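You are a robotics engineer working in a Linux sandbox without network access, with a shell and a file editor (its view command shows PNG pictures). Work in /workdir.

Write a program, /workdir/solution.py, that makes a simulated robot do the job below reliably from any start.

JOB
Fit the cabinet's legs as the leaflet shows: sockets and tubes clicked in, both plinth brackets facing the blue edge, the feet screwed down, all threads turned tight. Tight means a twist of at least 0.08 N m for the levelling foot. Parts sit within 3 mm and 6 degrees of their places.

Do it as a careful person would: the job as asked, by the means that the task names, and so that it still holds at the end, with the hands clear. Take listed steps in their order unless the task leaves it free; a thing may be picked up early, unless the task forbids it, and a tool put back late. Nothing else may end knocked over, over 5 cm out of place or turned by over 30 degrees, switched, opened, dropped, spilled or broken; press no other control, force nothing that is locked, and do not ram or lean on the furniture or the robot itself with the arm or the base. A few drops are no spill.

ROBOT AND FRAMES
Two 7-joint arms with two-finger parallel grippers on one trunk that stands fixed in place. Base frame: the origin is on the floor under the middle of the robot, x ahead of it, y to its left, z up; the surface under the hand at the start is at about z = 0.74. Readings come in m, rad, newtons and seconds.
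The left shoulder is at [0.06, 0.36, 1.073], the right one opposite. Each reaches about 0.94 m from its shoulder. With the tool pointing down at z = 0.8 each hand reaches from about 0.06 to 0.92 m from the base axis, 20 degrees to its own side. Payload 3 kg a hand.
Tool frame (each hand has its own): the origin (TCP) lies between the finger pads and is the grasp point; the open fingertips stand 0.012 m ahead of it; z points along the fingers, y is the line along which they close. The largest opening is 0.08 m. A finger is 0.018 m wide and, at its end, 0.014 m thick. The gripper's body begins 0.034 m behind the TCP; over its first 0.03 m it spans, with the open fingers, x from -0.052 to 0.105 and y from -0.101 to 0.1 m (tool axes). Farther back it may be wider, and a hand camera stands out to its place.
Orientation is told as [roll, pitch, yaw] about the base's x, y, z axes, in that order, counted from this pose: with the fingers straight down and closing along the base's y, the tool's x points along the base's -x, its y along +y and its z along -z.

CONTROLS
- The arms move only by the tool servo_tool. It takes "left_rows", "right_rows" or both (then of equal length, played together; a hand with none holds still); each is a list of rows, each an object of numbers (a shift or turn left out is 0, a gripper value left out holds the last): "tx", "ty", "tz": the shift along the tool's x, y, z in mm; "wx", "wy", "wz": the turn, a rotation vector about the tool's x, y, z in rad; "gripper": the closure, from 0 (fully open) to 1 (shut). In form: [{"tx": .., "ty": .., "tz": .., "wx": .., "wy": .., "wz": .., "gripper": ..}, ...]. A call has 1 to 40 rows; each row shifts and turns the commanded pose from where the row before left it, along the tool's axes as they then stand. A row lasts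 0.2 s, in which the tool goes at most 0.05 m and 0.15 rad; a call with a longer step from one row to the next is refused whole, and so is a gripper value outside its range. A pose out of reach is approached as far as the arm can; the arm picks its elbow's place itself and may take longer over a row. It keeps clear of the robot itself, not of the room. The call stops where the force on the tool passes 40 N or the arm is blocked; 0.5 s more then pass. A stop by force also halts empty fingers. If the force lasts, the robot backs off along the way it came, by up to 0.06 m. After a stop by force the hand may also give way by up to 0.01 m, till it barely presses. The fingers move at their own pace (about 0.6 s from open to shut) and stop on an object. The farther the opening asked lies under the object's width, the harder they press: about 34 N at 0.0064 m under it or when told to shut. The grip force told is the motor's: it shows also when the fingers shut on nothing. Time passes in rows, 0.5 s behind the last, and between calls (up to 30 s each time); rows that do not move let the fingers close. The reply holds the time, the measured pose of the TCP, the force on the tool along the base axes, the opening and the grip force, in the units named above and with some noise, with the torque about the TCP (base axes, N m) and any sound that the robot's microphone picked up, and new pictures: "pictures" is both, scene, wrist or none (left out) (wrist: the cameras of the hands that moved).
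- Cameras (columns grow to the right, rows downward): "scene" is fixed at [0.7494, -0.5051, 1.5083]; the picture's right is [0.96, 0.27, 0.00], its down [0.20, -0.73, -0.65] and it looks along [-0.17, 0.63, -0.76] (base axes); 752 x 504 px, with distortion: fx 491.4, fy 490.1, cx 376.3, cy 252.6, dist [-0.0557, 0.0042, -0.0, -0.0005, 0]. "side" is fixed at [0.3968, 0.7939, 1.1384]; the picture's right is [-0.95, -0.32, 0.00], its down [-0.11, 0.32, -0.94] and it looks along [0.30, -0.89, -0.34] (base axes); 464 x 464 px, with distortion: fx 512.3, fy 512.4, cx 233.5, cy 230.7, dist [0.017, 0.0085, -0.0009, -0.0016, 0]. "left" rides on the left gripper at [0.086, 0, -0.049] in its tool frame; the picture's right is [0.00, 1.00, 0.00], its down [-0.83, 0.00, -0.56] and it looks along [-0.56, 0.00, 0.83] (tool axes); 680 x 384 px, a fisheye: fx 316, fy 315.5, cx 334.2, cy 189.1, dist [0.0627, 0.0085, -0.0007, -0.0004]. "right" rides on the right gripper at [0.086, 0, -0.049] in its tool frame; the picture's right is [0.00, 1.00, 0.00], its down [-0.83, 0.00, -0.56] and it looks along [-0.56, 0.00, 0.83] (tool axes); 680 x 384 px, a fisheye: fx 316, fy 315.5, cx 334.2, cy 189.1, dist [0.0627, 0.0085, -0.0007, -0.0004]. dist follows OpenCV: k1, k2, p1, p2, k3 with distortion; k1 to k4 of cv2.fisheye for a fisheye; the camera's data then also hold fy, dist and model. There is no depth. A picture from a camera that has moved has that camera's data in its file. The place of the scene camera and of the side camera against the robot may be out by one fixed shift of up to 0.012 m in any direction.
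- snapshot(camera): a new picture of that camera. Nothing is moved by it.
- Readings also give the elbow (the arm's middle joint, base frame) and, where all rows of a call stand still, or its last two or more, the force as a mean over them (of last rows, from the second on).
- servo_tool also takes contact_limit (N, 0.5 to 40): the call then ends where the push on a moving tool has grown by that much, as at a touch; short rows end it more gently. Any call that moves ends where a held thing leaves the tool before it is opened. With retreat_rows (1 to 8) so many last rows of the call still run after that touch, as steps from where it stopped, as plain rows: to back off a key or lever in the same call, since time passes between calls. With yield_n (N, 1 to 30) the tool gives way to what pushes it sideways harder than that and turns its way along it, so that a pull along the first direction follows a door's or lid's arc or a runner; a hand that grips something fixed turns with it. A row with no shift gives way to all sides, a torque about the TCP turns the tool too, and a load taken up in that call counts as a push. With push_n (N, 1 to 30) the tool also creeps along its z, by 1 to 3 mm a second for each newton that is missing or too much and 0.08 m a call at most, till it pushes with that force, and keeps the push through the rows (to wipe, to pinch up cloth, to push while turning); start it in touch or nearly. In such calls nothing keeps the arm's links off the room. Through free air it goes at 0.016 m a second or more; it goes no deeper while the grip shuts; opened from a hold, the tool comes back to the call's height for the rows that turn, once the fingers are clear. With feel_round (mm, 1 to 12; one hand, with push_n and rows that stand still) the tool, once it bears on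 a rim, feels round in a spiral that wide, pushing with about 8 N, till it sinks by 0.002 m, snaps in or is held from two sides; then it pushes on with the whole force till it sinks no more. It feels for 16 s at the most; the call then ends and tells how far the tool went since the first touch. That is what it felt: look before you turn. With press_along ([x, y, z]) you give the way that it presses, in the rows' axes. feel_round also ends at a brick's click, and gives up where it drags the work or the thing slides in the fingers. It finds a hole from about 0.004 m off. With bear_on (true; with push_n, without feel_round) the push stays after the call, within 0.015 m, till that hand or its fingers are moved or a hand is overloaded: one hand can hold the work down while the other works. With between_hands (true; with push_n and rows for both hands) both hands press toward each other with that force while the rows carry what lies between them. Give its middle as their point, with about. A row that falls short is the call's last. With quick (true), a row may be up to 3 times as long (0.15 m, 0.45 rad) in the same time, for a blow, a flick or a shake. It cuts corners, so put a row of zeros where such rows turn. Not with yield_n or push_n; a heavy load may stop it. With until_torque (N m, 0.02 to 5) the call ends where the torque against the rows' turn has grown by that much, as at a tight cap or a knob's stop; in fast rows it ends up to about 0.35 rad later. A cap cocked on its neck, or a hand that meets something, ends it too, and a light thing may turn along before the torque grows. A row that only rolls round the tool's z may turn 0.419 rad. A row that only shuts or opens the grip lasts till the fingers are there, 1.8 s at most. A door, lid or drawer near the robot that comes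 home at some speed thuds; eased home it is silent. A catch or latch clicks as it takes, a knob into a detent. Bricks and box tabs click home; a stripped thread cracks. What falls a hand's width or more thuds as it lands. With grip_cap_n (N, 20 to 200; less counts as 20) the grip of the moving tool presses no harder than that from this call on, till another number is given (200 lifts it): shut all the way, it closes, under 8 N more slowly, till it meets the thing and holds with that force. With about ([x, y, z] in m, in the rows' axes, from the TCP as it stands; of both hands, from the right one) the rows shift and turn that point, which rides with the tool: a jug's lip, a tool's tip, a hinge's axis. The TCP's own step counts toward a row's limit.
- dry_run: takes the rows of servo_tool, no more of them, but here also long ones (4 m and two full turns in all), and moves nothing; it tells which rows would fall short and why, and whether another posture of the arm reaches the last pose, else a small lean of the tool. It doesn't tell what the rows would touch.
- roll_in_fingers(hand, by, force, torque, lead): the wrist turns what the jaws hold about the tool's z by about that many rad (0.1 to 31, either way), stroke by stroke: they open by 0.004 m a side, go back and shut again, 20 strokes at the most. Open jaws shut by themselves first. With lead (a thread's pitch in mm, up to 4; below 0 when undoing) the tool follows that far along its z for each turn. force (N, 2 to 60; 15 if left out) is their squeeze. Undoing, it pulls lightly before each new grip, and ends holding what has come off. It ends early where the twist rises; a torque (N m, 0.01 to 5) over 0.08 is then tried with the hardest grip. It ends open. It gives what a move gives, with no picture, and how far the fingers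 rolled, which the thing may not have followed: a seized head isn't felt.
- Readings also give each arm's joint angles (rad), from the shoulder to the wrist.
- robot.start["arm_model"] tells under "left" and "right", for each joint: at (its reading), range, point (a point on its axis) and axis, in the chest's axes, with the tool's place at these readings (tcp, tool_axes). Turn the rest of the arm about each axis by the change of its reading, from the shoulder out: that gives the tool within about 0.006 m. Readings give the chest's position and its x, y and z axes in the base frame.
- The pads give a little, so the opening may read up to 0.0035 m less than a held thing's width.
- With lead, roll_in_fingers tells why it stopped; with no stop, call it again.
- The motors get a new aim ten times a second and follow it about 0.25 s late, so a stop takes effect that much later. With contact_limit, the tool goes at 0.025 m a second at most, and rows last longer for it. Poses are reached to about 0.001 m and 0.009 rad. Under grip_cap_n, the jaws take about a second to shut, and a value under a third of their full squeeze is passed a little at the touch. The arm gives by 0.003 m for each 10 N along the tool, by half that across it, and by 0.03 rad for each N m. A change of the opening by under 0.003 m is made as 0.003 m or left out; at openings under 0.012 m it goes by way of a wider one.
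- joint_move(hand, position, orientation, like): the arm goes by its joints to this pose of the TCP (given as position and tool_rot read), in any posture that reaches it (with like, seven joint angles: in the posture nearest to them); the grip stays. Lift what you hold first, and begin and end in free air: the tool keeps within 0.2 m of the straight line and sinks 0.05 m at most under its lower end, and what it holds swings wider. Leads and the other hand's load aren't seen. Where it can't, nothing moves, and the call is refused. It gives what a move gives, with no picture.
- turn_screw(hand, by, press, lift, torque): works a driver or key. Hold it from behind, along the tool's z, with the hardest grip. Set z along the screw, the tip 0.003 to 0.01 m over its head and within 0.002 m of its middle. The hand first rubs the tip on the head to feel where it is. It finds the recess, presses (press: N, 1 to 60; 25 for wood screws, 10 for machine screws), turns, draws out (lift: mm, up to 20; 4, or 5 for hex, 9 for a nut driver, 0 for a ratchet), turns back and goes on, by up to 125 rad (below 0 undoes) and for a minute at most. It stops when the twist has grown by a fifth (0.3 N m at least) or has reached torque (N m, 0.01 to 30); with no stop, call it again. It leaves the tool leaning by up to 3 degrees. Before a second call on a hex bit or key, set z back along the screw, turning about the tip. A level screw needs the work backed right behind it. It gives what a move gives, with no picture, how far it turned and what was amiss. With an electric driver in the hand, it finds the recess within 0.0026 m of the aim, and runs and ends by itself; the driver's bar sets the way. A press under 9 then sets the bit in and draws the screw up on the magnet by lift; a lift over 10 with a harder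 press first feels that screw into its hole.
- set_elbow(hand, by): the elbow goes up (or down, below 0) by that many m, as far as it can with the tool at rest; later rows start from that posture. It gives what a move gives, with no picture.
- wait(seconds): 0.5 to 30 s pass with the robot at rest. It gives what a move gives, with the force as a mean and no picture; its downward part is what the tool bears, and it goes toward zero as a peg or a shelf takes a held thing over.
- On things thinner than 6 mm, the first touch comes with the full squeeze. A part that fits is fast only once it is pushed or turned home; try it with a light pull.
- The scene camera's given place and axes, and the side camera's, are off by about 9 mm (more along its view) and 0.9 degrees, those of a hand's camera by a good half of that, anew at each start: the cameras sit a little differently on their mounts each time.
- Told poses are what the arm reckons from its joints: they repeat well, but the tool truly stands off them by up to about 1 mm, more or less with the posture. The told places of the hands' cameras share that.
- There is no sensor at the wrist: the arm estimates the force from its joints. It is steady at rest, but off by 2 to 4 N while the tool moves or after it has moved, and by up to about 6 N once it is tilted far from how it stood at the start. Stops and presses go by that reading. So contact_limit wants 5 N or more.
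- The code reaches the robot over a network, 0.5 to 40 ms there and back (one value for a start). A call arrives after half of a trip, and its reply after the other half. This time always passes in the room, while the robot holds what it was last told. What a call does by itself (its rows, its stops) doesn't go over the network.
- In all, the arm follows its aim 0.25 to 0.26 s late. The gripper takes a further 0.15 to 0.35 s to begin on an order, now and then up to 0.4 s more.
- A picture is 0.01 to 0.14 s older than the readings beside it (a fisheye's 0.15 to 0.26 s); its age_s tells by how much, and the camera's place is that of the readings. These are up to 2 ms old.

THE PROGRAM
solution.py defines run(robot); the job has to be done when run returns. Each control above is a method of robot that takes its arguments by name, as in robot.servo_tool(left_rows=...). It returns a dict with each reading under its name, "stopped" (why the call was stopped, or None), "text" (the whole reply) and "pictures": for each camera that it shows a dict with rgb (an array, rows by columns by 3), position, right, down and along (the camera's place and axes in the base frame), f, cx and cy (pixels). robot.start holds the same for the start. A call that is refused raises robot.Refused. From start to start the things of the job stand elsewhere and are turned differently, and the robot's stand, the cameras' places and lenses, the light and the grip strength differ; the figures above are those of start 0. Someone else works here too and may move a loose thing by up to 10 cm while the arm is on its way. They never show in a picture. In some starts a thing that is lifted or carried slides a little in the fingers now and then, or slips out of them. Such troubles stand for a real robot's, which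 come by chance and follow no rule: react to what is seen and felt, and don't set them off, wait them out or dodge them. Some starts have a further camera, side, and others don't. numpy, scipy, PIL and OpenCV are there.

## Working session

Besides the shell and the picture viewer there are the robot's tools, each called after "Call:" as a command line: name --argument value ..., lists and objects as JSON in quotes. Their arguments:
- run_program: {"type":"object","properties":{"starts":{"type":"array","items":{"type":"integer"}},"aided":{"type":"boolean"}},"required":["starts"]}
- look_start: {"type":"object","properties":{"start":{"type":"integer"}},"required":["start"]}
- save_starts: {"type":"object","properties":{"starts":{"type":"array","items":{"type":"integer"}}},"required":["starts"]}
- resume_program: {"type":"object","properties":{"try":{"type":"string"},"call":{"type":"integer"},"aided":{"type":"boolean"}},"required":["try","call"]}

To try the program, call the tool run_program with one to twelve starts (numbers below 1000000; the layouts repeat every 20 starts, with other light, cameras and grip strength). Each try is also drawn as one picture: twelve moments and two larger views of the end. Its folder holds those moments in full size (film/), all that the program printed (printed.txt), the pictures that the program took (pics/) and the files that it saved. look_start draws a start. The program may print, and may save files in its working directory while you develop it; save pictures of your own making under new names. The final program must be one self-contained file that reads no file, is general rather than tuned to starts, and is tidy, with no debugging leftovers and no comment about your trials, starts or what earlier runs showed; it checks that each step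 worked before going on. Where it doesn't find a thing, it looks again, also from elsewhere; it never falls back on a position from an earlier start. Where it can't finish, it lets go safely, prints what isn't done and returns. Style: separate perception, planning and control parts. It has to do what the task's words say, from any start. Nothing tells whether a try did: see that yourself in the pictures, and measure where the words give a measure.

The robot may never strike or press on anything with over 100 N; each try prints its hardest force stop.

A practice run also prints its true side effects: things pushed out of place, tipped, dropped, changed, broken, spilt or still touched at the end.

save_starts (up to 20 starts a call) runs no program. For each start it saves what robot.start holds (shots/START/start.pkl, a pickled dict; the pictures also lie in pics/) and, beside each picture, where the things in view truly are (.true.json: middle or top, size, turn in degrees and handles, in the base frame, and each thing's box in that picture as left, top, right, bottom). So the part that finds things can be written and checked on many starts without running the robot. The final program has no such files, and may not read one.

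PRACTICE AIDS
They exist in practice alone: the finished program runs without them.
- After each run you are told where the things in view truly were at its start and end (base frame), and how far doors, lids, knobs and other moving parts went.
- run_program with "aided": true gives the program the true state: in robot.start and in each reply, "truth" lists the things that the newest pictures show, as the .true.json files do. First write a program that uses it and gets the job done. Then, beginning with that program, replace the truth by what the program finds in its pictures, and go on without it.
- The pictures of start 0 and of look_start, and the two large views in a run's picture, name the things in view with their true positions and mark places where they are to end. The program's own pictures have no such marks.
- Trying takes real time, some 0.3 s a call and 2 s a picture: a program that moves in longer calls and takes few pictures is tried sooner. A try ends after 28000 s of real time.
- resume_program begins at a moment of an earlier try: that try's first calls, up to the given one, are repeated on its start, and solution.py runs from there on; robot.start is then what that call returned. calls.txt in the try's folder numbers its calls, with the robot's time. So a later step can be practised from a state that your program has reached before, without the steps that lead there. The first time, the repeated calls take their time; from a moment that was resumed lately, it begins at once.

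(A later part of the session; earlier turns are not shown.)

```bash
cd /workdir; cat src/2_perception.py src/3_search.py
```

```text
# ======================================================================================
# Perception: the hand cameras, the panel and the poses of parts
# ======================================================================================

class View:
    """A hand camera's picture with its lens, its pose and the fingers that show in it."""

    def __init__(self, picture, tool, gap, correction):
        u, _, vt = np.linalg.svd(np.array([picture[k] for k in ("right", "down", "along")], float).T)
        self.told = Pose(np.array(picture["position"], float), u @ vt)
        self.pose = self.told @ correction
        self.tool = tool
        self.fingers = Part(Shape("fingers", fingers(gap - 0.004) + fingers(gap + 0.004)), tool)
        self.focal = np.array([picture["f"], picture.get("fy", picture["f"])])
        self.centre = np.array([picture["cx"], picture["cy"]])
        self.bend = [float(k) for k in picture["dist"][:4]]
        self.raw = np.asarray(picture["rgb"])[..., :3]
        self.size = np.array(self.raw.shape[1::-1])

    def shift(self, by):
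        self.told, self.pose, self.tool = (pose.shifted(by) for pose in (self.told, self.pose, self.tool))
        self.fingers.pose = self.tool

    def _stretch(self, angle):
        k, square = self.bend, angle * angle
        return 1 + square * (k[0] + square * (k[1] + square * (k[2] + square * k[3])))

    def project(self, points, pose=None):
        q = (pose or self.pose).local(points)
        off = np.sqrt(q[..., 0] ** 2 + q[..., 1] ** 2) + 1e-9
        angle = np.minimum(np.arctan2(off, q[..., 2]), 1.6)
        return q[..., :2] * (angle * self._stretch(angle) / off)[..., None] * self.focal + self.centre

    def rays(self, pixels):
        flat = (pixels - self.centre) / self.focal
        off = np.linalg.norm(flat, axis=-1, keepdims=True) + 1e-9
        angle = off
        for _ in range(6):
            angle = off / self._stretch(angle)
        return np.concatenate([flat / off * np.sin(angle), np.cos(angle)], -1) @ self.pose.R.T

    def on_level(self, pixels, z):
        rays = self.rays(pixels)
        return self.pose.p + rays * ((z - self.pose.p[2]) / np.minimum(rays[..., 2:], -1e-3))

    def shows(self, pixels, border=3):
        return ((pixels >= border) & (pixels < self.size - border - 1)).all(-1)

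    def cover(self, parts, grow=0):
        """Mask of the pixels that these parts take up."""
        mask = np.zeros(self.raw.shape[:2], np.uint8)
        for part in parts:
            for solid in part.shape.solids:
                pixels = self.project(part.pose(solid.skin(0.012)))
                if self.shows(pixels).any():
                    cv2.fillConvexPoly(mask, cv2.convexHull(np.round(pixels).astype(np.int32)), 1)
        return cv2.dilate(mask, np.ones((2 * grow + 1,) * 2, np.uint8)) > 0

    @cached_property
    def rgb(self):
        """The picture, lightly smoothed, with white at about 1."""
        smooth = cv2.GaussianBlur(self.raw.astype(np.float32), (0, 0), 0.7)
        return smooth / max(float(np.percentile(smooth[..., 1], 97)), 60.0)

    def channel(self, shape):
        """The colour in which a shape stands out best against wood."""
        return self.rgb[..., 2] if shape.pale else 0.7 * self.rgb[..., 0] + 0.3 * self.rgb[..., 1]


def sample(image, pixels):
    return ndimage.map_coordinates(image, [pixels[..., 1], pixels[..., 0]], order=1, mode="nearest")


def ramp(value, zero, one):
    return np.clip((value - zero) / (one - zero), 0, 1)


# ---- the panel and the cameras' mounts ----

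def dark_spots(view):
    """Middles of the small dark spots that have white all round."""
    light = view.rgb.min(2)
    around = cv2.morphologyEx(light, cv2.MORPH_CLOSE, np.ones((41, 41), np.uint8))
    depth = ramp(light / (around + 1e-3), 0.8, 0.55)
    labels, _ = ndimage.label((depth > 0.5) & (around > 0.55))
    spots = []
    for index, (rows, cols) in enumerate(ndimage.find_objects(labels), 1):
        if min(rows.start, cols.start) < 8 or max(rows.stop - rows.start, cols.stop - cols.start) > 40:
            continue
        patch = slice(rows.start - 8, rows.stop + 8), slice(cols.start - 8, cols.stop + 8)
        away = ndimage.distance_transform_edt(labels[patch] != index)
        rim = (light[patch] / around[patch])[(away > 4) & (away < 8)]
        if (away == 0).sum() >= 12 and rim.size and rim.min() > 0.78:
            row, col = ndimage.center_of_mass(depth[patch] * (away < 3))
            spots.append((patch[1].start + col, patch[0].start + row))
    return np.array(spots).reshape(-1, 2)


def blue_edge_score(view, panel):
    """How blue the panel's +x edge would be in this view."""
    strip = np.array([[[x, y, 0.0] for x in np.arange(0.115, 0.155, 0.003)] for y in np.linspace(-0.1, 0.1, 9)])
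    pixels = view.project(panel(strip))
    blue = sample(view.rgb[..., 2] - view.rgb[..., 0], pixels) * view.shows(pixels)
    return float(np.median(blue.max(1)))


def find_panel(view):
    """The panel's pose from its four holes and its blue edge, or None."""
    spots = dark_spots(view)
    rough = view.on_level(spots, TABLE_TOP + 2 * PANEL_THICKNESS)
    near = [i for i in range(len(spots)) if apart(rough[i], view.pose.p) < 0.7][:16]
    best, least = None, 1.5
    for four in map(list, combinations(near, 4)):
        middle = rough[four].mean(0)
        if np.abs(np.linalg.norm(rough[four] - middle, axis=1) / np.linalg.norm(HOLES[0]) - 1).max() > 0.25:
            continue
        for corner in rough[four]:
            guess = Pose(middle, turn((heading(corner - middle) - heading(HOLES[0])) * Z))
            seen = spots[four][np.linalg.norm(guess(HOLES)[:, None] - rough[four], axis=2).argmin(1)]
            fit = least_squares(lambda v: (view.project(Pose(v[:3], turn(v[3] * Z))(HOLES)) - seen).ravel(),
                                np.r_[middle, heading(guess.R[:, 0])], x_scale=0.01)
            panel, error = Pose(fit.x[:3], turn(fit.x[3] * Z)), np.sqrt(np.mean(fit.fun ** 2))
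            if error < least and blue_edge_score(view, panel) > 0.12:
                best, least = panel, error
    return best


def calibrate(views, panel):
    """Fit a camera's error on its mount and the panel's pose to the holes in several views."""
    spots = [dark_spots(view) for view in views]

    def unpack(v):
        return Pose(v[:3], turn(v[3:6])), Pose(panel.p + v[6:9], turn(v[9] * Z) @ panel.R)

    def misses(v):
        correction, moved = unpack(v)
        for view, seen in zip(views, spots):
            for pixel in view.project(moved(HOLES), view.told @ correction) if len(seen) else ():
                yield min(seen - pixel, key=np.linalg.norm)

    spread = np.array([0.006] * 3 + [0.01] * 3 + [0.03] * 3 + [0.1])
    v = np.zeros(10)
    for gate in (35, 6, 2.5):
        used = np.linalg.norm(list(misses(v)), axis=1) < gate
        v = least_squares(lambda v: np.r_[np.array(list(misses(v)))[used].ravel(), 0.4 * v / spread],
                          v, x_scale=spread, loss="soft_l1", f_scale=gate / 4).x
    if used.sum() < 12:
        raise Setback("too few holes seen to calibrate the camera")
    correction, panel = unpack(v)
    for view in views:
        view.pose = view.told @ correction
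    return correction, panel


# ---- fitting a shape's edges to pictures ----

def contour(part, view, others):
    """The edges of a part that should show in a view.

    Gives their points (part's frame), their pixels, their normals in the picture and the
    sign of the step in brightness along each normal (0 where it may be either).
    """
    eye = view.pose.p
    step = 4 * np.linalg.norm(part.middle - eye) / view.focal[0]
    lines = [line for solid in part.shape.solids for line in solid.edges(part.pose.local(eye), step)]
    points, tangents = (np.vstack(column) for column in zip(*lines))
    pixels = view.project(part.pose(points))
    along = unit(view.project(part.pose(points + 1e-4 * tangents)) - pixels)
    normals = along[:, ::-1] * (1, -1)
    depth = np.linalg.norm(part.pose(points) - eye, axis=1)
    others = [o for o in others + [view.fingers] if o is not part]
    keep, hits, shades = view.shows(pixels, 6), [], []
    for side in (-1, 1):
        rays = view.rays(pixels + 0.25 * side * normals)
        hit = part.cast(eye, rays)
        upward = part.distance(eye + rays * np.minimum(hit, 9)[:, None] + 1e-5 * Z) / 1e-5
        hits.append(hit)
        shades.append(np.where(hit < 9, np.clip(upward, 0, 1), 0.5 if part.shape.pale else 2.0))
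    contrast = shades[1] - shades[0]
    keep &= (np.abs(np.minimum(*hits) - depth) < 0.006) & (np.abs(contrast) > 0.45)
    outline = np.maximum(*hits) > 9
    unsure = np.maximum(*shades) < 0.7
    for side, hit in zip((-1, 1), hits):
        rays = view.rays(pixels[keep] + 3 * side * normals[keep])
        blocked = np.zeros(len(rays), bool)
        for other in others:
            reach = other.cast(eye, rays)
            blocked |= reach < depth[keep] - 0.005
            unsure[keep] |= (reach < 9) & (other.shape.name != "wood")
            if other.shape.length and other.shape.pale == part.shape.pale or other is view.fingers:
                blocked |= (reach < 9) & (hit[keep] > 9)
        keep[keep] = ~blocked
    signs = np.sign(contrast) * ~(part.shape.pale & outline & unsure)
    return points[keep], pixels[keep], normals[keep], signs[keep], outline[keep]


def nearest_edges(image, pixels, normals, signs, window):
    """For each pixel, the offset along its normal of the best edge, and that edge's strength."""
    offsets = np.arange(-window - 1, window + 1.01, 0.5)
    lines = pixels[:, None] + offsets[:, None] * normals[:, None]
    sideways = (normals[:, ::-1] * (1, -1))[:, None]
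    profile = sum(sample(image, lines + k * sideways) for k in (-1, 0, 1)) / 3
    slope = profile[:, 2:] - profile[:, :-2]
    slope = np.where(signs[:, None] == 0, np.abs(slope), slope * signs[:, None])
    before, at, after = slope[:, :-2], slope[:, 1:-1], slope[:, 2:]
    strength = np.where((at >= before) & (at > after), at / (profile[:, 2:-2] + 0.15), 0)
    best = (np.sqrt(np.maximum(strength, 0)) * np.exp(-0.5 * (offsets[2:-2] / window) ** 2)).argmax(1)
    pick = np.arange(len(pixels)), best
    nudge = 0.25 * (before[pick] - after[pick]) / np.minimum(before[pick] - 2 * at[pick] + after[pick], -1e-6)
    return offsets[2:-2][best] + np.clip(nudge, -0.25, 0.25), strength[pick]


def refine(part, views, others, spread, axes=np.eye(3), pivot=None, windows=(6, 3, 2)):
    """Move a part so that its edges meet those in the pictures.

    spread tells how far it may be off along and about the axes. Gives the pose and the
    share of its outline that the pictures bear out.
    """
    spread, pivot = np.array(spread, float), part.middle if pivot is None else pivot
    others = [other for other in others if other is not part]
    images = [view.channel(part.shape) for view in views]

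    def moved(v):
        return part.pose.turned(turn(axes @ (v * spread)[3:]), pivot).shifted(axes @ (v * spread)[:3])

    def misfit(v):
        pose = moved(v)
        return np.concatenate([((view.project(pose(points)) - found) * normals).sum(1)
                               for view, points, found, normals in marks])

    v = np.zeros(6)
    for window in windows:
        marks, strengths, counts = [], [], []
        for view, image in zip(views, images):
            points, pixels, normals, signs, outline = contour(part.at(moved(v)), view, others)
            offsets, strength = nearest_edges(image, pixels, normals, signs, window)
            marks.append((view, points, pixels + offsets[:, None] * normals, normals))
            strengths.append(strength)
            counts.append(outline | part.shape.pale)
        strength, counts = np.concatenate(strengths), np.concatenate(counts)
        trust = ramp(strength, 0.02, 0.12)
        if (trust > 0).sum() < 12:
            return part.pose, 0.0
        for _ in range(3):
            error = misfit(v)
            slopes = np.stack([(misfit(v + 1e-3 * d) - error) / 1e-3 for d in np.eye(6)], 1)
            weighted = slopes.T * (trust / (1 + (3 * error / window) ** 2))
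            v = v - np.linalg.solve(weighted @ slopes + np.eye(6), weighted @ error + v)
    met = (np.abs(misfit(v)) < 1.3) & (strength > 0.03)
    return moved(v), float(met[counts].sum() / max(counts.sum(), 20))


# ---- searching for parts ----

def evidence(view, pale):
    """Per pixel, from 0 to 1, how much it looks like a dark part, or like a pale part's lit edge."""
    red, green, blue = np.moveaxis(cv2.GaussianBlur(view.rgb, (0, 0), 0.8), 2, 0)
    warmth = np.log((red + 0.03) / (blue + 0.03))
    middling = (green > 0.3) & (green < 0.85)
    warmth -= np.percentile(warmth[middling], 75) if middling.any() else 0.6
    if pale:
        rise = blue - cv2.erode(blue, np.ones((7, 7), np.uint8))
        return ramp(warmth, -0.17, -0.30) * ramp(green, 0.42, 0.55) * ramp(rise, 0.06, 0.16)
    limit = np.interp(green, (0.05, 0.1, 0.2, 0.3, 0.52, 0.62), (0.5, 0.15, -0.08, -0.25, -0.36, -0.9))
    return ramp(limit - warmth, -0.06, 0.06) * ramp(warmth, -1.0, -0.8)


class Volume:
    """A grid round a place: how well all views agree that each cell holds an unknown part."""
    CELL = 0.003

    def __init__(self, views, known, centre, pale):
        self.low = np.array([centre[0] - 0.25, centre[1] - 0.25, TABLE_TOP - 0.015])
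        size = np.ceil(np.array([0.5, 0.5, 0.24]) / self.CELL).astype(int)
        cells = self.low + self.CELL * np.moveaxis(np.indices(size), 0, -1).reshape(size[0], -1, 3)
        total, seen = np.full(cells.shape[:2], 0.2, np.float32), np.ones(cells.shape[:2], np.float32)
        for view in views:
            free = (~view.cover(known + [view.fingers], 2)).astype(np.float32)
            layers = np.dstack([evidence(view, pale).astype(np.float32) * free, free])
            looked = cv2.remap(layers, view.project(cells).astype(np.float32), None, cv2.INTER_LINEAR)
            total += looked[..., 0]
            seen += looked[..., 1]
        self.sharp = ((total / np.maximum(seen, 3.5)) ** 2).reshape(size)
        self.soft = ndimage.gaussian_filter(self.sharp, 0.004 / self.CELL)

    def at(self, points, sharp):
        index = np.round((points - self.low) / self.CELL).astype(int)
        flat = np.ravel_multi_index(np.moveaxis(index, -1, 0), self.sharp.shape, mode="clip")
        return (self.sharp if sharp else self.soft).ravel()[flat]

    def lumps(self, most):
        """Middles of part-sized lumps, the clearest first."""
        coarse, cell = self.soft[::2, ::2, ::2], 2 * self.CELL
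        lump = ndimage.gaussian_filter(coarse, 0.010 / cell) - ndimage.gaussian_filter(coarse, 0.025 / cell)
        lump[..., :4] = 0
        peaks = np.argwhere((lump == ndimage.maximum_filter(lump, 7)) & (lump > 0.01))
        return self.low + cell * peaks[np.argsort(-lump[tuple(peaks.T)])[:most]]


def probes(shape):
    """Points about the shape's middle where a volume should be full, and where it should be empty."""
    chance = np.random.default_rng(0)
    if shape.pale:
        full = np.vstack([points for solid in shape.solids for points, _ in solid.edges(Z, 0.004)])
        around = full + 0.008 * unit(chance.normal(size=full.shape))
    else:
        full = shape.skin[np.abs(shape.distance(shape.skin)) < 1e-4]
        full = full - 0.002 * unit(full * (1, 1, 0))
        around = np.vstack([full + 0.010 * unit(full * (1, 1, 0)), full + 0.008 * Z, full - 0.008 * Z])
    around = around[shape.distance(around) > 0.005]
    return [chance.permutation(points)[:count] - shape.length / 2 * Z for points, count in ((full, 110), (around, 60))]


def swarm(shape, volume, centre, axis, play):
    """The pose near a place, with its axis within play of the given one, that best fills the volume."""
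    chance, (full, empty) = np.random.default_rng(1), probes(shape)
    count, kept = (2400, 60) if shape.pale else (600, 30)

    def jolt(size):
        return turn(chance.normal(size=(count, 3)) * size)

    middles = centre + chance.uniform(-0.03, 0.03, (count, 3))
    turns = jolt(play) @ swing(Z, axis) @ turn(chance.uniform(-np.pi, np.pi, (count, 1)) * Z)
    for stage, stride in enumerate(0.009 * 0.72 ** np.arange(8)):
        arms = [points @ turns.transpose(0, 2, 1) for points in (full, empty)]
        filled, beside = (volume.at(middles[:, None] + arm, stage > 3) for arm in arms)
        heights = arms[0][..., 2] - arms[0][..., 2].min(1, keepdims=True)
        weights = (heights > 0.012) + 1e-3 if shape.pale else np.ones_like(heights)
        scores = (filled * weights).sum(1) / weights.sum(1) - 0.6 * beside.mean(1)
        scores[middles[:, 2] + arms[0][..., 2].min(1) < TABLE_TOP - 0.008] = -1
        order = np.argsort(-scores)[:kept]
        best = Pose(middles[order[0]], turns[order[0]]) @ Pose(-shape.length / 2 * Z), scores[order[0]]
        parents = np.resize(order, count)
        middles = middles[parents] + chance.normal(size=(count, 3)) * stride
        turns = jolt(stride * 40 * np.array([play > 0, play > 0, 1])) @ turns[parents]
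    return best


def look_for(shape, volume, centre, views, others, fallen):
    """The best fit of a shape to a lump, standing or in any pose, with the share of outline borne out."""
    axes = [unit(np.array(v, float)) for v in product((-1, 0, 1), repeat=3) if sum(map(abs, v)) in (1, 3)]
    guesses = [swarm(shape, volume, centre, axis, 0.35 * fallen) for axis in (axes if fallen else [Z])]
    guesses.sort(key=lambda guess: -guess[1])
    spread = [0.01] * 3 + [0.2 * fallen] * 2 + [0.2]
    fits = [refine(Part(shape, pose), views, others, spread, windows=(8, 5, 3, 2))
            for pose, score in guesses[:5] if score > 0.05]
    pose, support = max(fits, key=lambda fit: fit[1], default=(None, 0.0))
    return Part(shape, pose), support


def find_in_hand(held, view, others):
    """The pose of a held part, which may have slid between the pads or swung about them."""
    tool = view.tool

    def tried(slide, swung, windows):
        guess = held.pose.turned(turn(swung * tool.R[:, 1]), tool.p).shifted(-slide * Z)
        return refine(held.at(guess), [view], others, (0.004, 0.0007, 0.004, 0.005, 0.08, 0.1), tool.R, tool.p, windows)

    pose, support = tried(0, 0, (4, 3, 2))
    if support < 0.9:
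        slid = max((tried(slide, swung, (12, 6, 3, 2))
                    for slide, swung in product((0, 0.006, 0.012), (0, -0.15, 0.15, -0.35, 0.35))), key=lambda f: f[1])
        if slid[1] > support + 0.1:
            return slid
    return pose, support


def plausible(part, parts, furniture):
    """Whether a part could be there: close to something that carries it, and not inside anything."""
    gaps = np.min([thing.distance(part.points) - 0.002 for thing in parts]
                  + [thing.distance(part.points) + 0.004 for thing in furniture], axis=0)
    return gaps.min() < 0.03 and np.mean(gaps < 0) < 0.4


def find_parts(views, known, furniture, wanted, places, fallen):
    """Standing or fallen parts near some places, beyond the known ones; wanted counts the missing ones."""
    found = []
    for pale in (False, True):
        shapes, fits = [shape for shape, count in wanted.items() if count > 0 and shape.pale == pale], []
        for place in places if shapes else ():
            volume = Volume(views, known + found, place, pale)
            lumps = [lump for lump in volume.lumps(30) if all(thing.distance(lump) > -0.01 for thing in furniture)]
            for lump in lumps[:4 if fallen else 20]:
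                sure = [part for part, support in fits if support > 0.8]
                if all(part.distance(lump) > 0.01 and np.linalg.norm(part.middle - lump) > 0.02 for part in sure):
                    fits += [look_for(shape, volume, lump, views, known + found + furniture, fallen) for shape in shapes]
        for part, support in sorted(fits, key=lambda fit: -fit[1]):
            if (support > 0.55 and sum(other.shape is part.shape for other in found) < wanted[part.shape]
                    and plausible(part, known + found, furniture)):
                found.append(part)
    return found
```

```bash
cd /workdir; cat dev/debug.py dev/faults.py dev/lib.py dev/t12.py dev/story.sh dev/ed.py
```

```text
# ---------------- development logging (not part of the final file) ----------------
import sys as _sys, time as _time, pickle as _pickle, traceback as _tb
np.set_printoptions(precision=1, suppress=True, linewidth=200)
def P(*a):
    with open('log.txt', 'a') as f: print(*a, file=f)
_T = {'truth': None, 'n': 0, 't': 0}
def _rv(R): return np.degrees(Rotation.from_matrix(R).as_rotvec())
def _near(part):
    T = [t for t in (_T['truth'] or []) if part.shape.name in t['name']]
    if not T: return ''
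    t = min(T, key=lambda t: np.linalg.norm(np.array(t['centre']) - part.middle))
    return f"true-fit {(np.array(t['centre']) - part.middle) * 1e3} tilt {t.get('tilt')} yaw {t.get('yaw')}"
class _Robot:
    def __init__(s, r): s._r = r; s.start = r.start; s.Refused = r.Refused
    def __getattr__(s, k):
        f = getattr(s._r, k)
        def g(**kw):
            who = _sys._getframe(1); names = []
            while who and len(names) < 7: names.append(who.f_code.co_name); who = who.f_back
            names = [n for n in names if not n.startswith(('_', '<')) and n not in ('travel', 'go', 'g', 'w')][:2]
            r = f(**kw); _T['n'] += 1
            if r.get('truth'): _T['truth'] = r['truth']
            side = kw.get('hand') or ('left' if 'left_rows' in kw else 'right')
            if k == 'dry_run':
                if 'every row' not in r['text']: P('   dry', side, r['text'][:150].replace('\n', ' '))
                return r
            if side + '_position' not in r: return r
            _T['t'] = r['t']
            P(f"{r['t']:6.1f} {side[0]} {'<'.join(names):22s} p={np.array(r[side + '_position']) * 1e3} r={np.degrees(r[side + '_tool_rot'])} F={np.array(r[side + '_wrist_force'])} g={r[side + '_finger_gap'] * 1e3:.1f} q={np.array(r[side + '_joint angles'])[[2, 4, 5, 6]]}",
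              r.get('heard') or '', str(r.get('stopped') or '')[:110], 'PIC' if r.get('pictures') else '')
            return r
        return g
_refine = refine
def refine(part, views, others, spread, *a, **k):
    pose, sup = _refine(part, views, others, spread, *a, **k)
    who = _sys._getframe(1).f_code.co_name
    if who.startswith(('sight', 'recheck')):
        P(f"     {who} {part.shape.name} d={(pose.p - part.pose.p) * 1e3} rot={_rv(pose.R @ part.pose.R.T)} sup={sup:.2f}", _near(part.at(pose)) if who != 'sight_leg' else pose.p * 1e3)
    return pose, sup
_find = find_parts
def find_parts(views, known, furniture, wanted, centre, fallen):
    t = _time.time(); r = _find(views, known, furniture, wanted, centre, fallen)
    P('  find_parts', 'fallen' * fallen, len(views), {k.name: v for k, v in wanted.items() if v}, centre[0] * 1e3, f'{_time.time() - t:.1f}s')
    for p in r: P('     found', p.shape.name, p.pose.p * 1e3, 'tilt %.0f' % np.degrees(p.pose.tilt), _near(p))
    return r
_fih = find_in_hand
def find_in_hand(held, view, others):
    t = _time.time(); pose, sup = _fih(held, view, others)
    P(f"     sight_hold {held.shape.name} d={(pose.p - held.pose.p) * 1e3} rot={_rv(pose.R @ held.pose.R.T)} sup={sup:.2f}", _near(held.at(pose)), f'{_time.time() - t:.1f}s'); return pose, sup
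_cal = calibrate
def calibrate(views, panel):
    c, p = _cal(views, panel); P('  calibrate', len(views), c.p * 1e3, _rv(c.R), p.p * 1e3, _rv(p.R)); return c, p
def _wrap(cls, name, show):
    f = getattr(cls, name)
    def w(self, *a, **k):
        try: r = f(self, *a, **k)
        except Setback as e:
            if name in ('bring', 'click_in', 'square', 'screw_down', 'recover'): P('!! SETBACK', name, e)
            raise
        show(self, r, *a); return r
    setattr(cls, name, w)
_wrap(Job, 'sight_entered', lambda s, r, part, leg, view: P(f"     entered {part.shape.name} over seat {(part.pose.p - s.scene.place(part.shape, leg).p) * 1e3} yaw {np.degrees(wrap(heading(part.pose.R[:, 0]) - heading(s.scene.panel.R[:, 0]))):.1f}", _near(part)))
_wrap(Job, 'fit', lambda s, r, shape, leg: P('== fit', shape.name, leg.name, r, 'calls', _T['n'], 't', _T['t']))
for _n in ('bring', 'click_in', 'square', 'screw_down', 'recover'): _wrap(Job, _n, lambda *a: None)
_choose = Job.choose
def _ch(self, plans):
    t = _time.time(); r = _choose(self, plans); g = r and r.grip
    P('  plan', plans.__qualname__.split('.')[0], f'{_time.time() - t:.1f}s', g and (g.arm.side, g.part.pose.p * 1e3, 'tilt %.0f lean %.0f skew %.0f w %.0f' % (*np.degrees([g.part.pose.tilt, lean(g.tool), lean(g.hold)]), g.width * 1e3)))
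    return r
Job.choose = _ch
_run = run
_said = []
def print(*a, file=None, _p=print):
    if file: return _p(*a, file=file)
    _said.append(' '.join(map(str, a))); P('>>', *a)
def run(robot):
    try:
        _run(_Robot(robot)); _sys.stdout.write(f'{len(_said) - 1} setbacks; {_said[-1][:200]}\n')
    except Exception:
        P(_tb.format_exc()); raise


# ---------------- development fault injection (not part of the final file) ----------------
_F = {'rng': None, 'drops': 0}
DROP, SLIDE, MOST = 0.22, 0.25, 3
_carry, _pick, _init = Job.carry, Job.pick, Job.__init__
def _finit(self, robot):
    _F['rng'] = np.random.default_rng(int(abs(robot.start['pictures']['left']['f']) * 1e3 + np.asarray(robot.start['pictures']['left']['rgb']).sum()) + SEED); _init(self, robot)
def _fpick(self, grip):
    _pick(self, grip); rng = _F['rng']; grip.fresh = True
    if rng.random() < SLIDE:
        d = Pose(np.array([rng.uniform(-.002, .002), 0, rng.uniform(-.005, .005)]), turn(rng.uniform(-.15, .15) * Y))
        grip.hold = grip.hold @ d; P('## FAULT slide', d.p * 1e3, _rv(d.R))
def _fcarry(self, grip, goal):
    rng, arm = _F['rng'], grip.arm
    if getattr(grip, 'fresh', False) and _F['drops'] < MOST and rng.random() < DROP:
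        _F['drops'] += 1
        way = route(arm, goal @ grip.hold, grip.width, self.obstacles(), grip.part.at(grip.hold.inverse()))
        rows = arm._rows(way, 0.04); k = int(len(rows) * rng.random() ** 1.5)
        rows = rows[:k + 2]; rows[k] = dict(rows[k], gripper=1 - min(WIDEST, grip.width + 0.008) / WIDEST)
        P('## FAULT drop', grip.part.shape.name, k)
        arm._servo(rows + [{}] * 3); arm._servo([{'gripper': 1.0}]); arm.holding = False
        r = arm.robot.snapshot(camera='scene')
        if r.get('truth'):
            P('## truth', [(np.round(t['centre'], 3).tolist(), t.get('tilt'), t.get('yaw')) for t in r['truth'] if grip.part.shape.name in t['name']])
        raise Setback('the part slipped out of the fingers')
    grip.fresh = False
    return _carry(self, grip, goal)
Job.carry, Job.pick, Job.__init__ = _fcarry, _fpick, _finit
SEED = 0
import sys,glob,json,os,time,pickle
src=''.join(open(f).read() for f in sorted(glob.glob('/workdir/src/[1-9]_*.py')))
open('/workdir/dev/prog.py','w').write(src)
sys.path.insert(0,'/workdir/dev')
from prog import *
from cam import show
np.set_printoptions(precision=2,suppress=True,linewidth=170)
CAM=Pose(np.array([.086,0,-.049]),np.array([[0,1,0],[-.8290,0,-.5592],[-.5592,0,.8290]]).T)
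ID=Pose(np.zeros(3))
def loadv(f,corr=ID,gap=0.08):
    f=f[:-4] if f.endswith('.png') else f
    d=json.load(open(f+'.json')); d['rgb']=cv2.imread(f+'.png')[:,:,::-1].copy()
    v=View(d,ID,gap,corr); return View(d,v.told@CAM.inverse(),gap,corr)
RZ=turn(np.pi*Z)
def truekit():
    P=[Part(SOCKET,Pose(np.array([x,y,.760]))) for x in(.54,.63) for y in(.263,.353)]
    P+=[Part(TUBE,Pose(np.array([.715,y,.758]))) for y in(.263,.353,-.163,-.253)]
    P+=[Part(BRACKET,Pose(np.array([.7900,y,.758]),RZ)) for y in(.308,-.208)]
    P+=[Part(FOOT,Pose(np.array([x,y,.758]))) for x in(.54,.63) for y in(-.163,-.253)]
    return P
def draw(v,parts,others=None,s=2,g=0.7,crop=None):
    im=cv2.resize((255*(v.raw/255.)**g).astype(np.uint8),None,fx=s,fy=s,interpolation=cv2.INTER_CUBIC)
    for p in parts:
        pts,px,n,sg,ol=contour(p,v,parts if others is None else others)
        if not len(px): continue
        o,st=nearest_edges(v.channel(p.shape),px,n,sg,2)
        for q,a,b in zip(px,o,st):
            c=(0,255,0) if abs(a)<1.3 and b>0.03 else (255,0,0)
            cv2.circle(im,tuple(np.round(((q+.5)*s-.5)*16).astype(int)),14,c,-1,cv2.LINE_AA,4)
    if crop is not None:
        c=(v.project(crop[0])*s).astype(int); h=crop[1]*s
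        im=np.pad(im,((h,h),(h,h),(0,0)))[max(c[1],0):max(c[1],0)+2*h,max(c[0],0):max(c[0],0)+2*h]
    return im
import re
def runcal(R):
    out={}
    for side,l in zip(('left','right'),[l for l in open(R+'/log.txt') if 'calibrate' in l]):
        fs=sorted(glob.glob(R+f'/pics/*_{side}.png')); n=int(l.split()[1])
        V=[loadv(f) for f in fs[1:1+n]]
        out[side]=calibrate(V,find_panel(loadv(fs[0])) or Pose(np.array([.665,.05,.776]),RZ))+(V,)
    return out
def piclog(R):
    """[(file, log line, following lines)]"""
    fs=sorted(glob.glob(R+'/pics/*.png'),key=lambda f:int(os.path.basename(f).split('_')[0])); fs=[f for f in fs if '/000_' not in f]
    L=open(R+'/log.txt').read().split('\n'); idx=[i for i,l in enumerate(L) if l.rstrip().endswith('PIC')]
    assert len(fs)==len(idx),(len(fs),len(idx))
    return [(f,L[i],L[i+1:i+16]) for f,i in zip(fs,idx)]
def gapof(l): return float(re.search(r'g=(\S+)',l)[1])/1e3
class FakeRobot:
    class Refused(Exception): pass
    def __init__(s,n=0): s.start=pickle.load(open(f'/workdir/shots/{n}/start.pkl','rb'))
def fakescene():
    sc=Scene(Pose(np.array([.665,.05,.776]),RZ)); sc.loose=truekit(); sc.furnish(); r=FakeRobot()
    return sc,[Arm(r,'left'),Arm(r,'right')]
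from lib import *
sc,arms=fakescene()
sc.loose=[p for p in sc.loose if p.shape is FOOT]
for l in sc.legs: l.fitted=[SOCKET,TUBE]
for leg in sc.legs[:2]:
  for err in (0,.15,-.15,.6,-.6):
    b=Part(BRACKET,sc.place(BRACKET,leg)@Pose(0*Z,turn(err*Z))); sc.loose.append(b)
    print(leg.name,err,[(p.grip.arm.side,round(p.grip.width*1e3),round(np.degrees(lean(p.grip.tool))),p.grip.tool.axis.round(1).tolist()) for p in islice(working_plans(sc,arms,b,False),4)])
    sc.loose.remove(b)
#!/bin/bash
# story.sh run starts...
r=$1; shift
for s in "$@"; do echo "--- $s"; awk '/== fit socket|FAULT drop|^>>/{on=1} on' runs/${r}_start$s/log.txt | grep -E "^>>|^## (FAULT drop|truth)|  plan .*None|  plan sett|found|False|plan .*lean [1-9]|Trace|Error" | cut -c1-${W:-170}; done
def sub(f, a, b, n=1):
    f='/workdir/'+f
    s=open(f).read(); assert s.count(a)>=1, (f,a); open(f,'w').write(s.replace(a,b) if n==0 else s.replace(a,b,n))
M,PE,SE,PL,C,J,D=['src/1_models.py','src/2_perception.py','src/3_search.py','src/4_planning.py','src/5_control.py','src/6_job.py','dev/debug.py']
```

```bash
cd /workdir; W=220 dev/story.sh 015 6 9; grep -n "bracket" runs/015_start6/log.txt | grep -v found | cut -c1-200 | head -40
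```

```text
--- 6
## FAULT drop socket 7
## truth [([0.755, -0.05, 0.788], 0, -103.0), ([0.575, -0.05, 0.788], 1, -138.0), ([0.57, 0.183, 0.799], 0, -91.0), ([0.755, 0.151, 0.788], 0, -95.0)]
>> socket on leg 2: the part slipped out of the fingers
     found socket [569.9 181.3 775.2] tilt 0 true-fit [0.1 1.7 0.3] tilt 0 yaw -91.0
## FAULT drop tube 2
## truth [([0.755, 0.15, 0.831], 0, -95.0), ([0.715, 0.353, 0.808], 0, -89.0), ([0.755, -0.05, 0.831], 0, -82.0), ([0.575, -0.05, 0.831], 0, -86.0)]
>> tube on leg 2: the part slipped out of the fingers
     found tube [714.7 351.2 757.5] tilt 0 true-fit [0.3 1.8 0.5] tilt 0 yaw -89.0
## FAULT drop foot 4
## truth [([0.755, 0.15, 0.885], 0, -83.0), ([0.755, -0.05, 0.885], 0, -63.0), ([0.54, -0.253, 0.796], 0, -74.0), ([0.63, -0.253, 0.796], 0, -90.0)]
>> foot on leg 1: the part slipped out of the fingers
     found foot [ 538.9 -253.6  758.1] tilt 0 true-fit [ 1.1  0.6 -0.1] tilt 0 yaw -74.0
>> All four legs are fitted.
--- 9
## FAULT drop socket 2
## truth [([0.54, 0.264, 0.783], 0, -91.0), ([0.63, 0.263, 0.783], 0, -90.0), ([0.54, 0.353, 0.783], 0, -90.0), ([0.63, 0.353, 0.783], 0, -90.0)]
>> socket on leg 3: the part slipped out of the fingers
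     found socket [539.5 264.6 760.5] tilt 0 true-fit [ 0.5 -0.6 -1. ] tilt 0 yaw -91.0
>> socket on leg 3: the right arm fell short of its goal
>> socket on leg 3: the right arm fell short of its goal
>> socket on leg 3: the right arm fell short of its goal
>> socket on leg 3: the right arm fell short of its goal
>> socket on leg 3: the right arm fell short of its goal
>> socket on leg 3: the right arm fell short of its goal
>> socket on leg 3: the right arm fell short of its goal
>> socket on leg 3: the right arm fell short of its goal
>> socket on leg 3: the right arm fell short of its goal
== fit socket leg 3 False calls 150 t 369.4
## FAULT drop tube 1
## truth [([0.755, 0.151, 0.831], 0, -94.0), ([0.715, 0.353, 0.808], 0, -91.0), ([0.575, -0.05, 0.831], 0, -96.0), ([0.715, -0.253, 0.808], 0, -90.0)]
>> tube on leg 2: the part slipped out of the fingers
     found tube [714.2 353.4 758.3] tilt 0 true-fit [ 0.8 -0.4 -0.3] tilt 0 yaw -91.0
## FAULT drop tube 3
## truth [([0.755, 0.151, 0.831], 0, -94.0), ([0.724, 0.347, 0.81], 13, -93.0), ([0.575, -0.05, 0.831], 0, -96.0), ([0.715, -0.253, 0.808], 0, -90.0)]
>> tube on leg 2: the part slipped out of the fingers
     found tube [713.6 354.7 761.5] tilt 13 true-fit [ 1.4 -1.  -0.2] tilt 13 yaw -93.0
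  plan fitting_plans 0.1s None
  plan setting_down_plans 0.0s None
== fit bracket leg 2 False calls 302 t 701.1
>> Not done: bracket on leg 2, foot on leg 2, socket on leg 3, tube on leg 3, foot on leg 3
21:  find_parts  16 {'socket': 4, 'tube': 4, 'bracket': 2, 'foot': 4} [664.4 298.7 775.1] 218.7s
251:     recheck bracket d=[-0.2  0.2  0. ] rot=[0.  0.  0.6] sup=0.88 true-fit [-1.5  1.7  0.6] tilt 0 yaw -90.0
283:     sight_part bracket d=[0.5 0.3 0. ] rot=[ 0.   0.  -0.2] sup=0.82 true-fit [-1.1  0.9  0.6] tilt 0 yaw -90.0
289:     sight_hold bracket d=[1.2 0.8 0.1] rot=[ 0.1 -1.5  0.4] sup=0.64 true-fit [-2.5  0.4  0.4] tilt 0 yaw -90.0 0.5s
295:     sight_hold bracket d=[ 1.2 -0.2 -0.5] rot=[ 0.  -2.4  5.3] sup=0.71 true-fit [-2.   0.4  1.3] tilt 1 yaw -85.0 0.5s
300:     sight_entered bracket d=[ 1.  -0.2 -0.1] rot=[ 0.   0.  -0.2] sup=0.74 true-fit [-1.2  0.3  1. ] tilt 0 yaw -90.0
301:     sight_entered bracket d=[ 0.9 -0.1 -5.9] rot=[ 0.   0.  -0.2] sup=0.72 true-fit [-1.1  0.3  0.8] tilt 0 yaw -90.0
302:     sight_entered bracket d=[ 0.4 -0.4 -5.2] rot=[ 0.   0.  -2.7] sup=0.31 true-fit [-0.6  0.5 -5.9] tilt 0 yaw -90.0
303:     sight_entered bracket d=[ 0.5 -0.4 -2. ] rot=[ 0.   0.  -1.9] sup=0.16 true-fit [ -0.7   0.5 -15.1] tilt 0 yaw -90.0
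304:     sight_entered bracket d=[-0.3 -0.3  1.7] rot=[-0.  -0.   3.5] sup=0.20 true-fit [  0.    0.4 -24.8] tilt 0 yaw -90.0
305:     sight_entered bracket d=[-0.3 -0.4 -3.8] rot=[-0.  -0.   2.7] sup=0.19 true-fit [  0.1   0.5 -25.3] tilt 0 yaw -90.0
306:     sight_entered bracket d=[ 0.2  0.3 -2.1] rot=[ 0.   0.  -0.1] sup=0.20 true-fit [ -0.4  -0.1 -33. ] tilt 0 yaw -90.0
307:     sight_entered bracket d=[-0.2 -0.3 -7.1] rot=[-0.  -0.   0.3] sup=0.18 true-fit [  0.    0.4 -34. ] tilt 0 yaw -90.0
308:     sight_entered bracket d=[-0.1 -0.4 -3.1] rot=[ 0.   0.  -0.1] sup=0.16 true-fit [ -0.1   0.5 -44. ] tilt 0 yaw -90.0
309:     sight_entered bracket d=[ 0.5  0.1 -1.2] rot=[ 0.   0.  -0.9] sup=0.22 true-fit [ -0.7   0.  -51.9] tilt 0 yaw -90.0
310:     sight_entered bracket d=[ 0.1  0.2 -0.8] rot=[-0.  -0.   0.1] sup=0.12 true-fit [ -0.3  -0.1 -58.3] tilt 0 yaw -90.0
311:     sight_entered bracket d=[0.2 0.4 0.9] rot=[-0.  -0.   9.7] sup=0.10 true-fit [ -0.4  -0.3 -66. ] tilt 0 yaw -90.0
312:     entered bracket over seat [ 1.  -0.2 -0.1] yaw -0.2 true-fit [-1.2  0.3  1. ] tilt 0 yaw -90.0
313:== fit bracket leg 1 True calls 215 t 504.0
317:     sight_part bracket d=[ 0.8 -0.1  0. ] rot=[ 0.   0.  -0.4] sup=0.83 true-fit [-2.2  1.8  0.6] tilt 0 yaw -90.0
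323:     sight_hold bracket d=[ 0.1 -1.3  4. ] rot=[-0.1  2.1 -1. ] sup=0.70 true-fit [-3.8  1.2  1.2] tilt 3 yaw -91.0 0.5s
332:     sight_hold bracket d=[-0.2 -0.1  0.2] rot=[-0.  -0.1  0.1] sup=0.79 true-fit [-2.8  1.3  0.2] tilt 0 yaw -89.0 0.5s
337:     sight_entered bracket d=[ 0.  -0.3 -1.1] rot=[ 0.   0.  -0.2] sup=0.83 true-fit [-2.4  0.9  2. ] tilt 0 yaw -90.0
338:     sight_entered bracket d=[-0.  -0.3 -7. ] rot=[ 0.   0.  -0.2] sup=0.82 true-fit [-2.4  0.9  1.8] tilt 0 yaw -90.0
339:     sight_entered bracket d=[ 0.2 -0.3 -4.9] rot=[ 0.   0.  -0.2] sup=0.38 true-fit [-2.6  0.9 -6.2] tilt 0 yaw -90.0
340:     sight_entered bracket d=[ 0.3 -0.1  4.5] rot=[-0.  -0.   0.5] sup=0.19 true-fit [ -2.6   0.7 -21.6] tilt 0 yaw -90.0
341:     sight_entered bracket d=[ 0.1 -0.1 -1.1] rot=[-0.  -0.   0.1] sup=0.20 true-fit [ -2.5   0.7 -22. ] tilt 0 yaw -90.0
342:     sight_entered bracket d=[-0.  -0.  -1.1] rot=[  0.   -0.  -10.3] sup=0.13 true-fit [ -2.4   0.6 -28. ] tilt 0 yaw -90.0
343:     sight_entered bracket d=[-0.  -0.  -4.7] rot=[-0.  -0.   0.1] sup=0.17 true-fit [ -2.4   0.6 -30.4] tilt 0 yaw -90.0
344:     sight_entered bracket d=[-0.1  0.1 -5.7] rot=[ 0. -0. -4.] sup=0.11 true-fit [ -2.3   0.5 -35.5] tilt 0 yaw -90.0
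345:     sight_entered bracket d=[ 0.   0.  -2.9] rot=[-0.  -0.   2.2] sup=0.07 true-fit [ -2.4   0.6 -44.3] tilt 0 yaw -90.0
346:     sight_entered bracket d=[ 0.   0.2 -1. ] rot=[ 0.   0.  -1.6] sup=0.19 true-fit [ -2.4   0.4 -52.1] tilt 0 yaw -90.0
347:     sight_entered bracket d=[-0.  -0.2 -0.8] rot=[ 0.   0.  -0.4] sup=0.09 true-fit [ -2.3   0.8 -58.3] tilt 0 yaw -90.0
348:     sight_entered bracket d=[ 0.3 -1.1  1.5] rot=[-0.  -0.   0.6] sup=0.08 true-fit [ -2.6   1.7 -66.6] tilt 0 yaw -90.0
349:     entered bracket over seat [ 0.  -0.3 -1.1] yaw -0.0 true-fit [-2.4  0.9  2. ] tilt 0 yaw -90.0
350:== fit bracket leg 2 True calls 232 t 556.7
```

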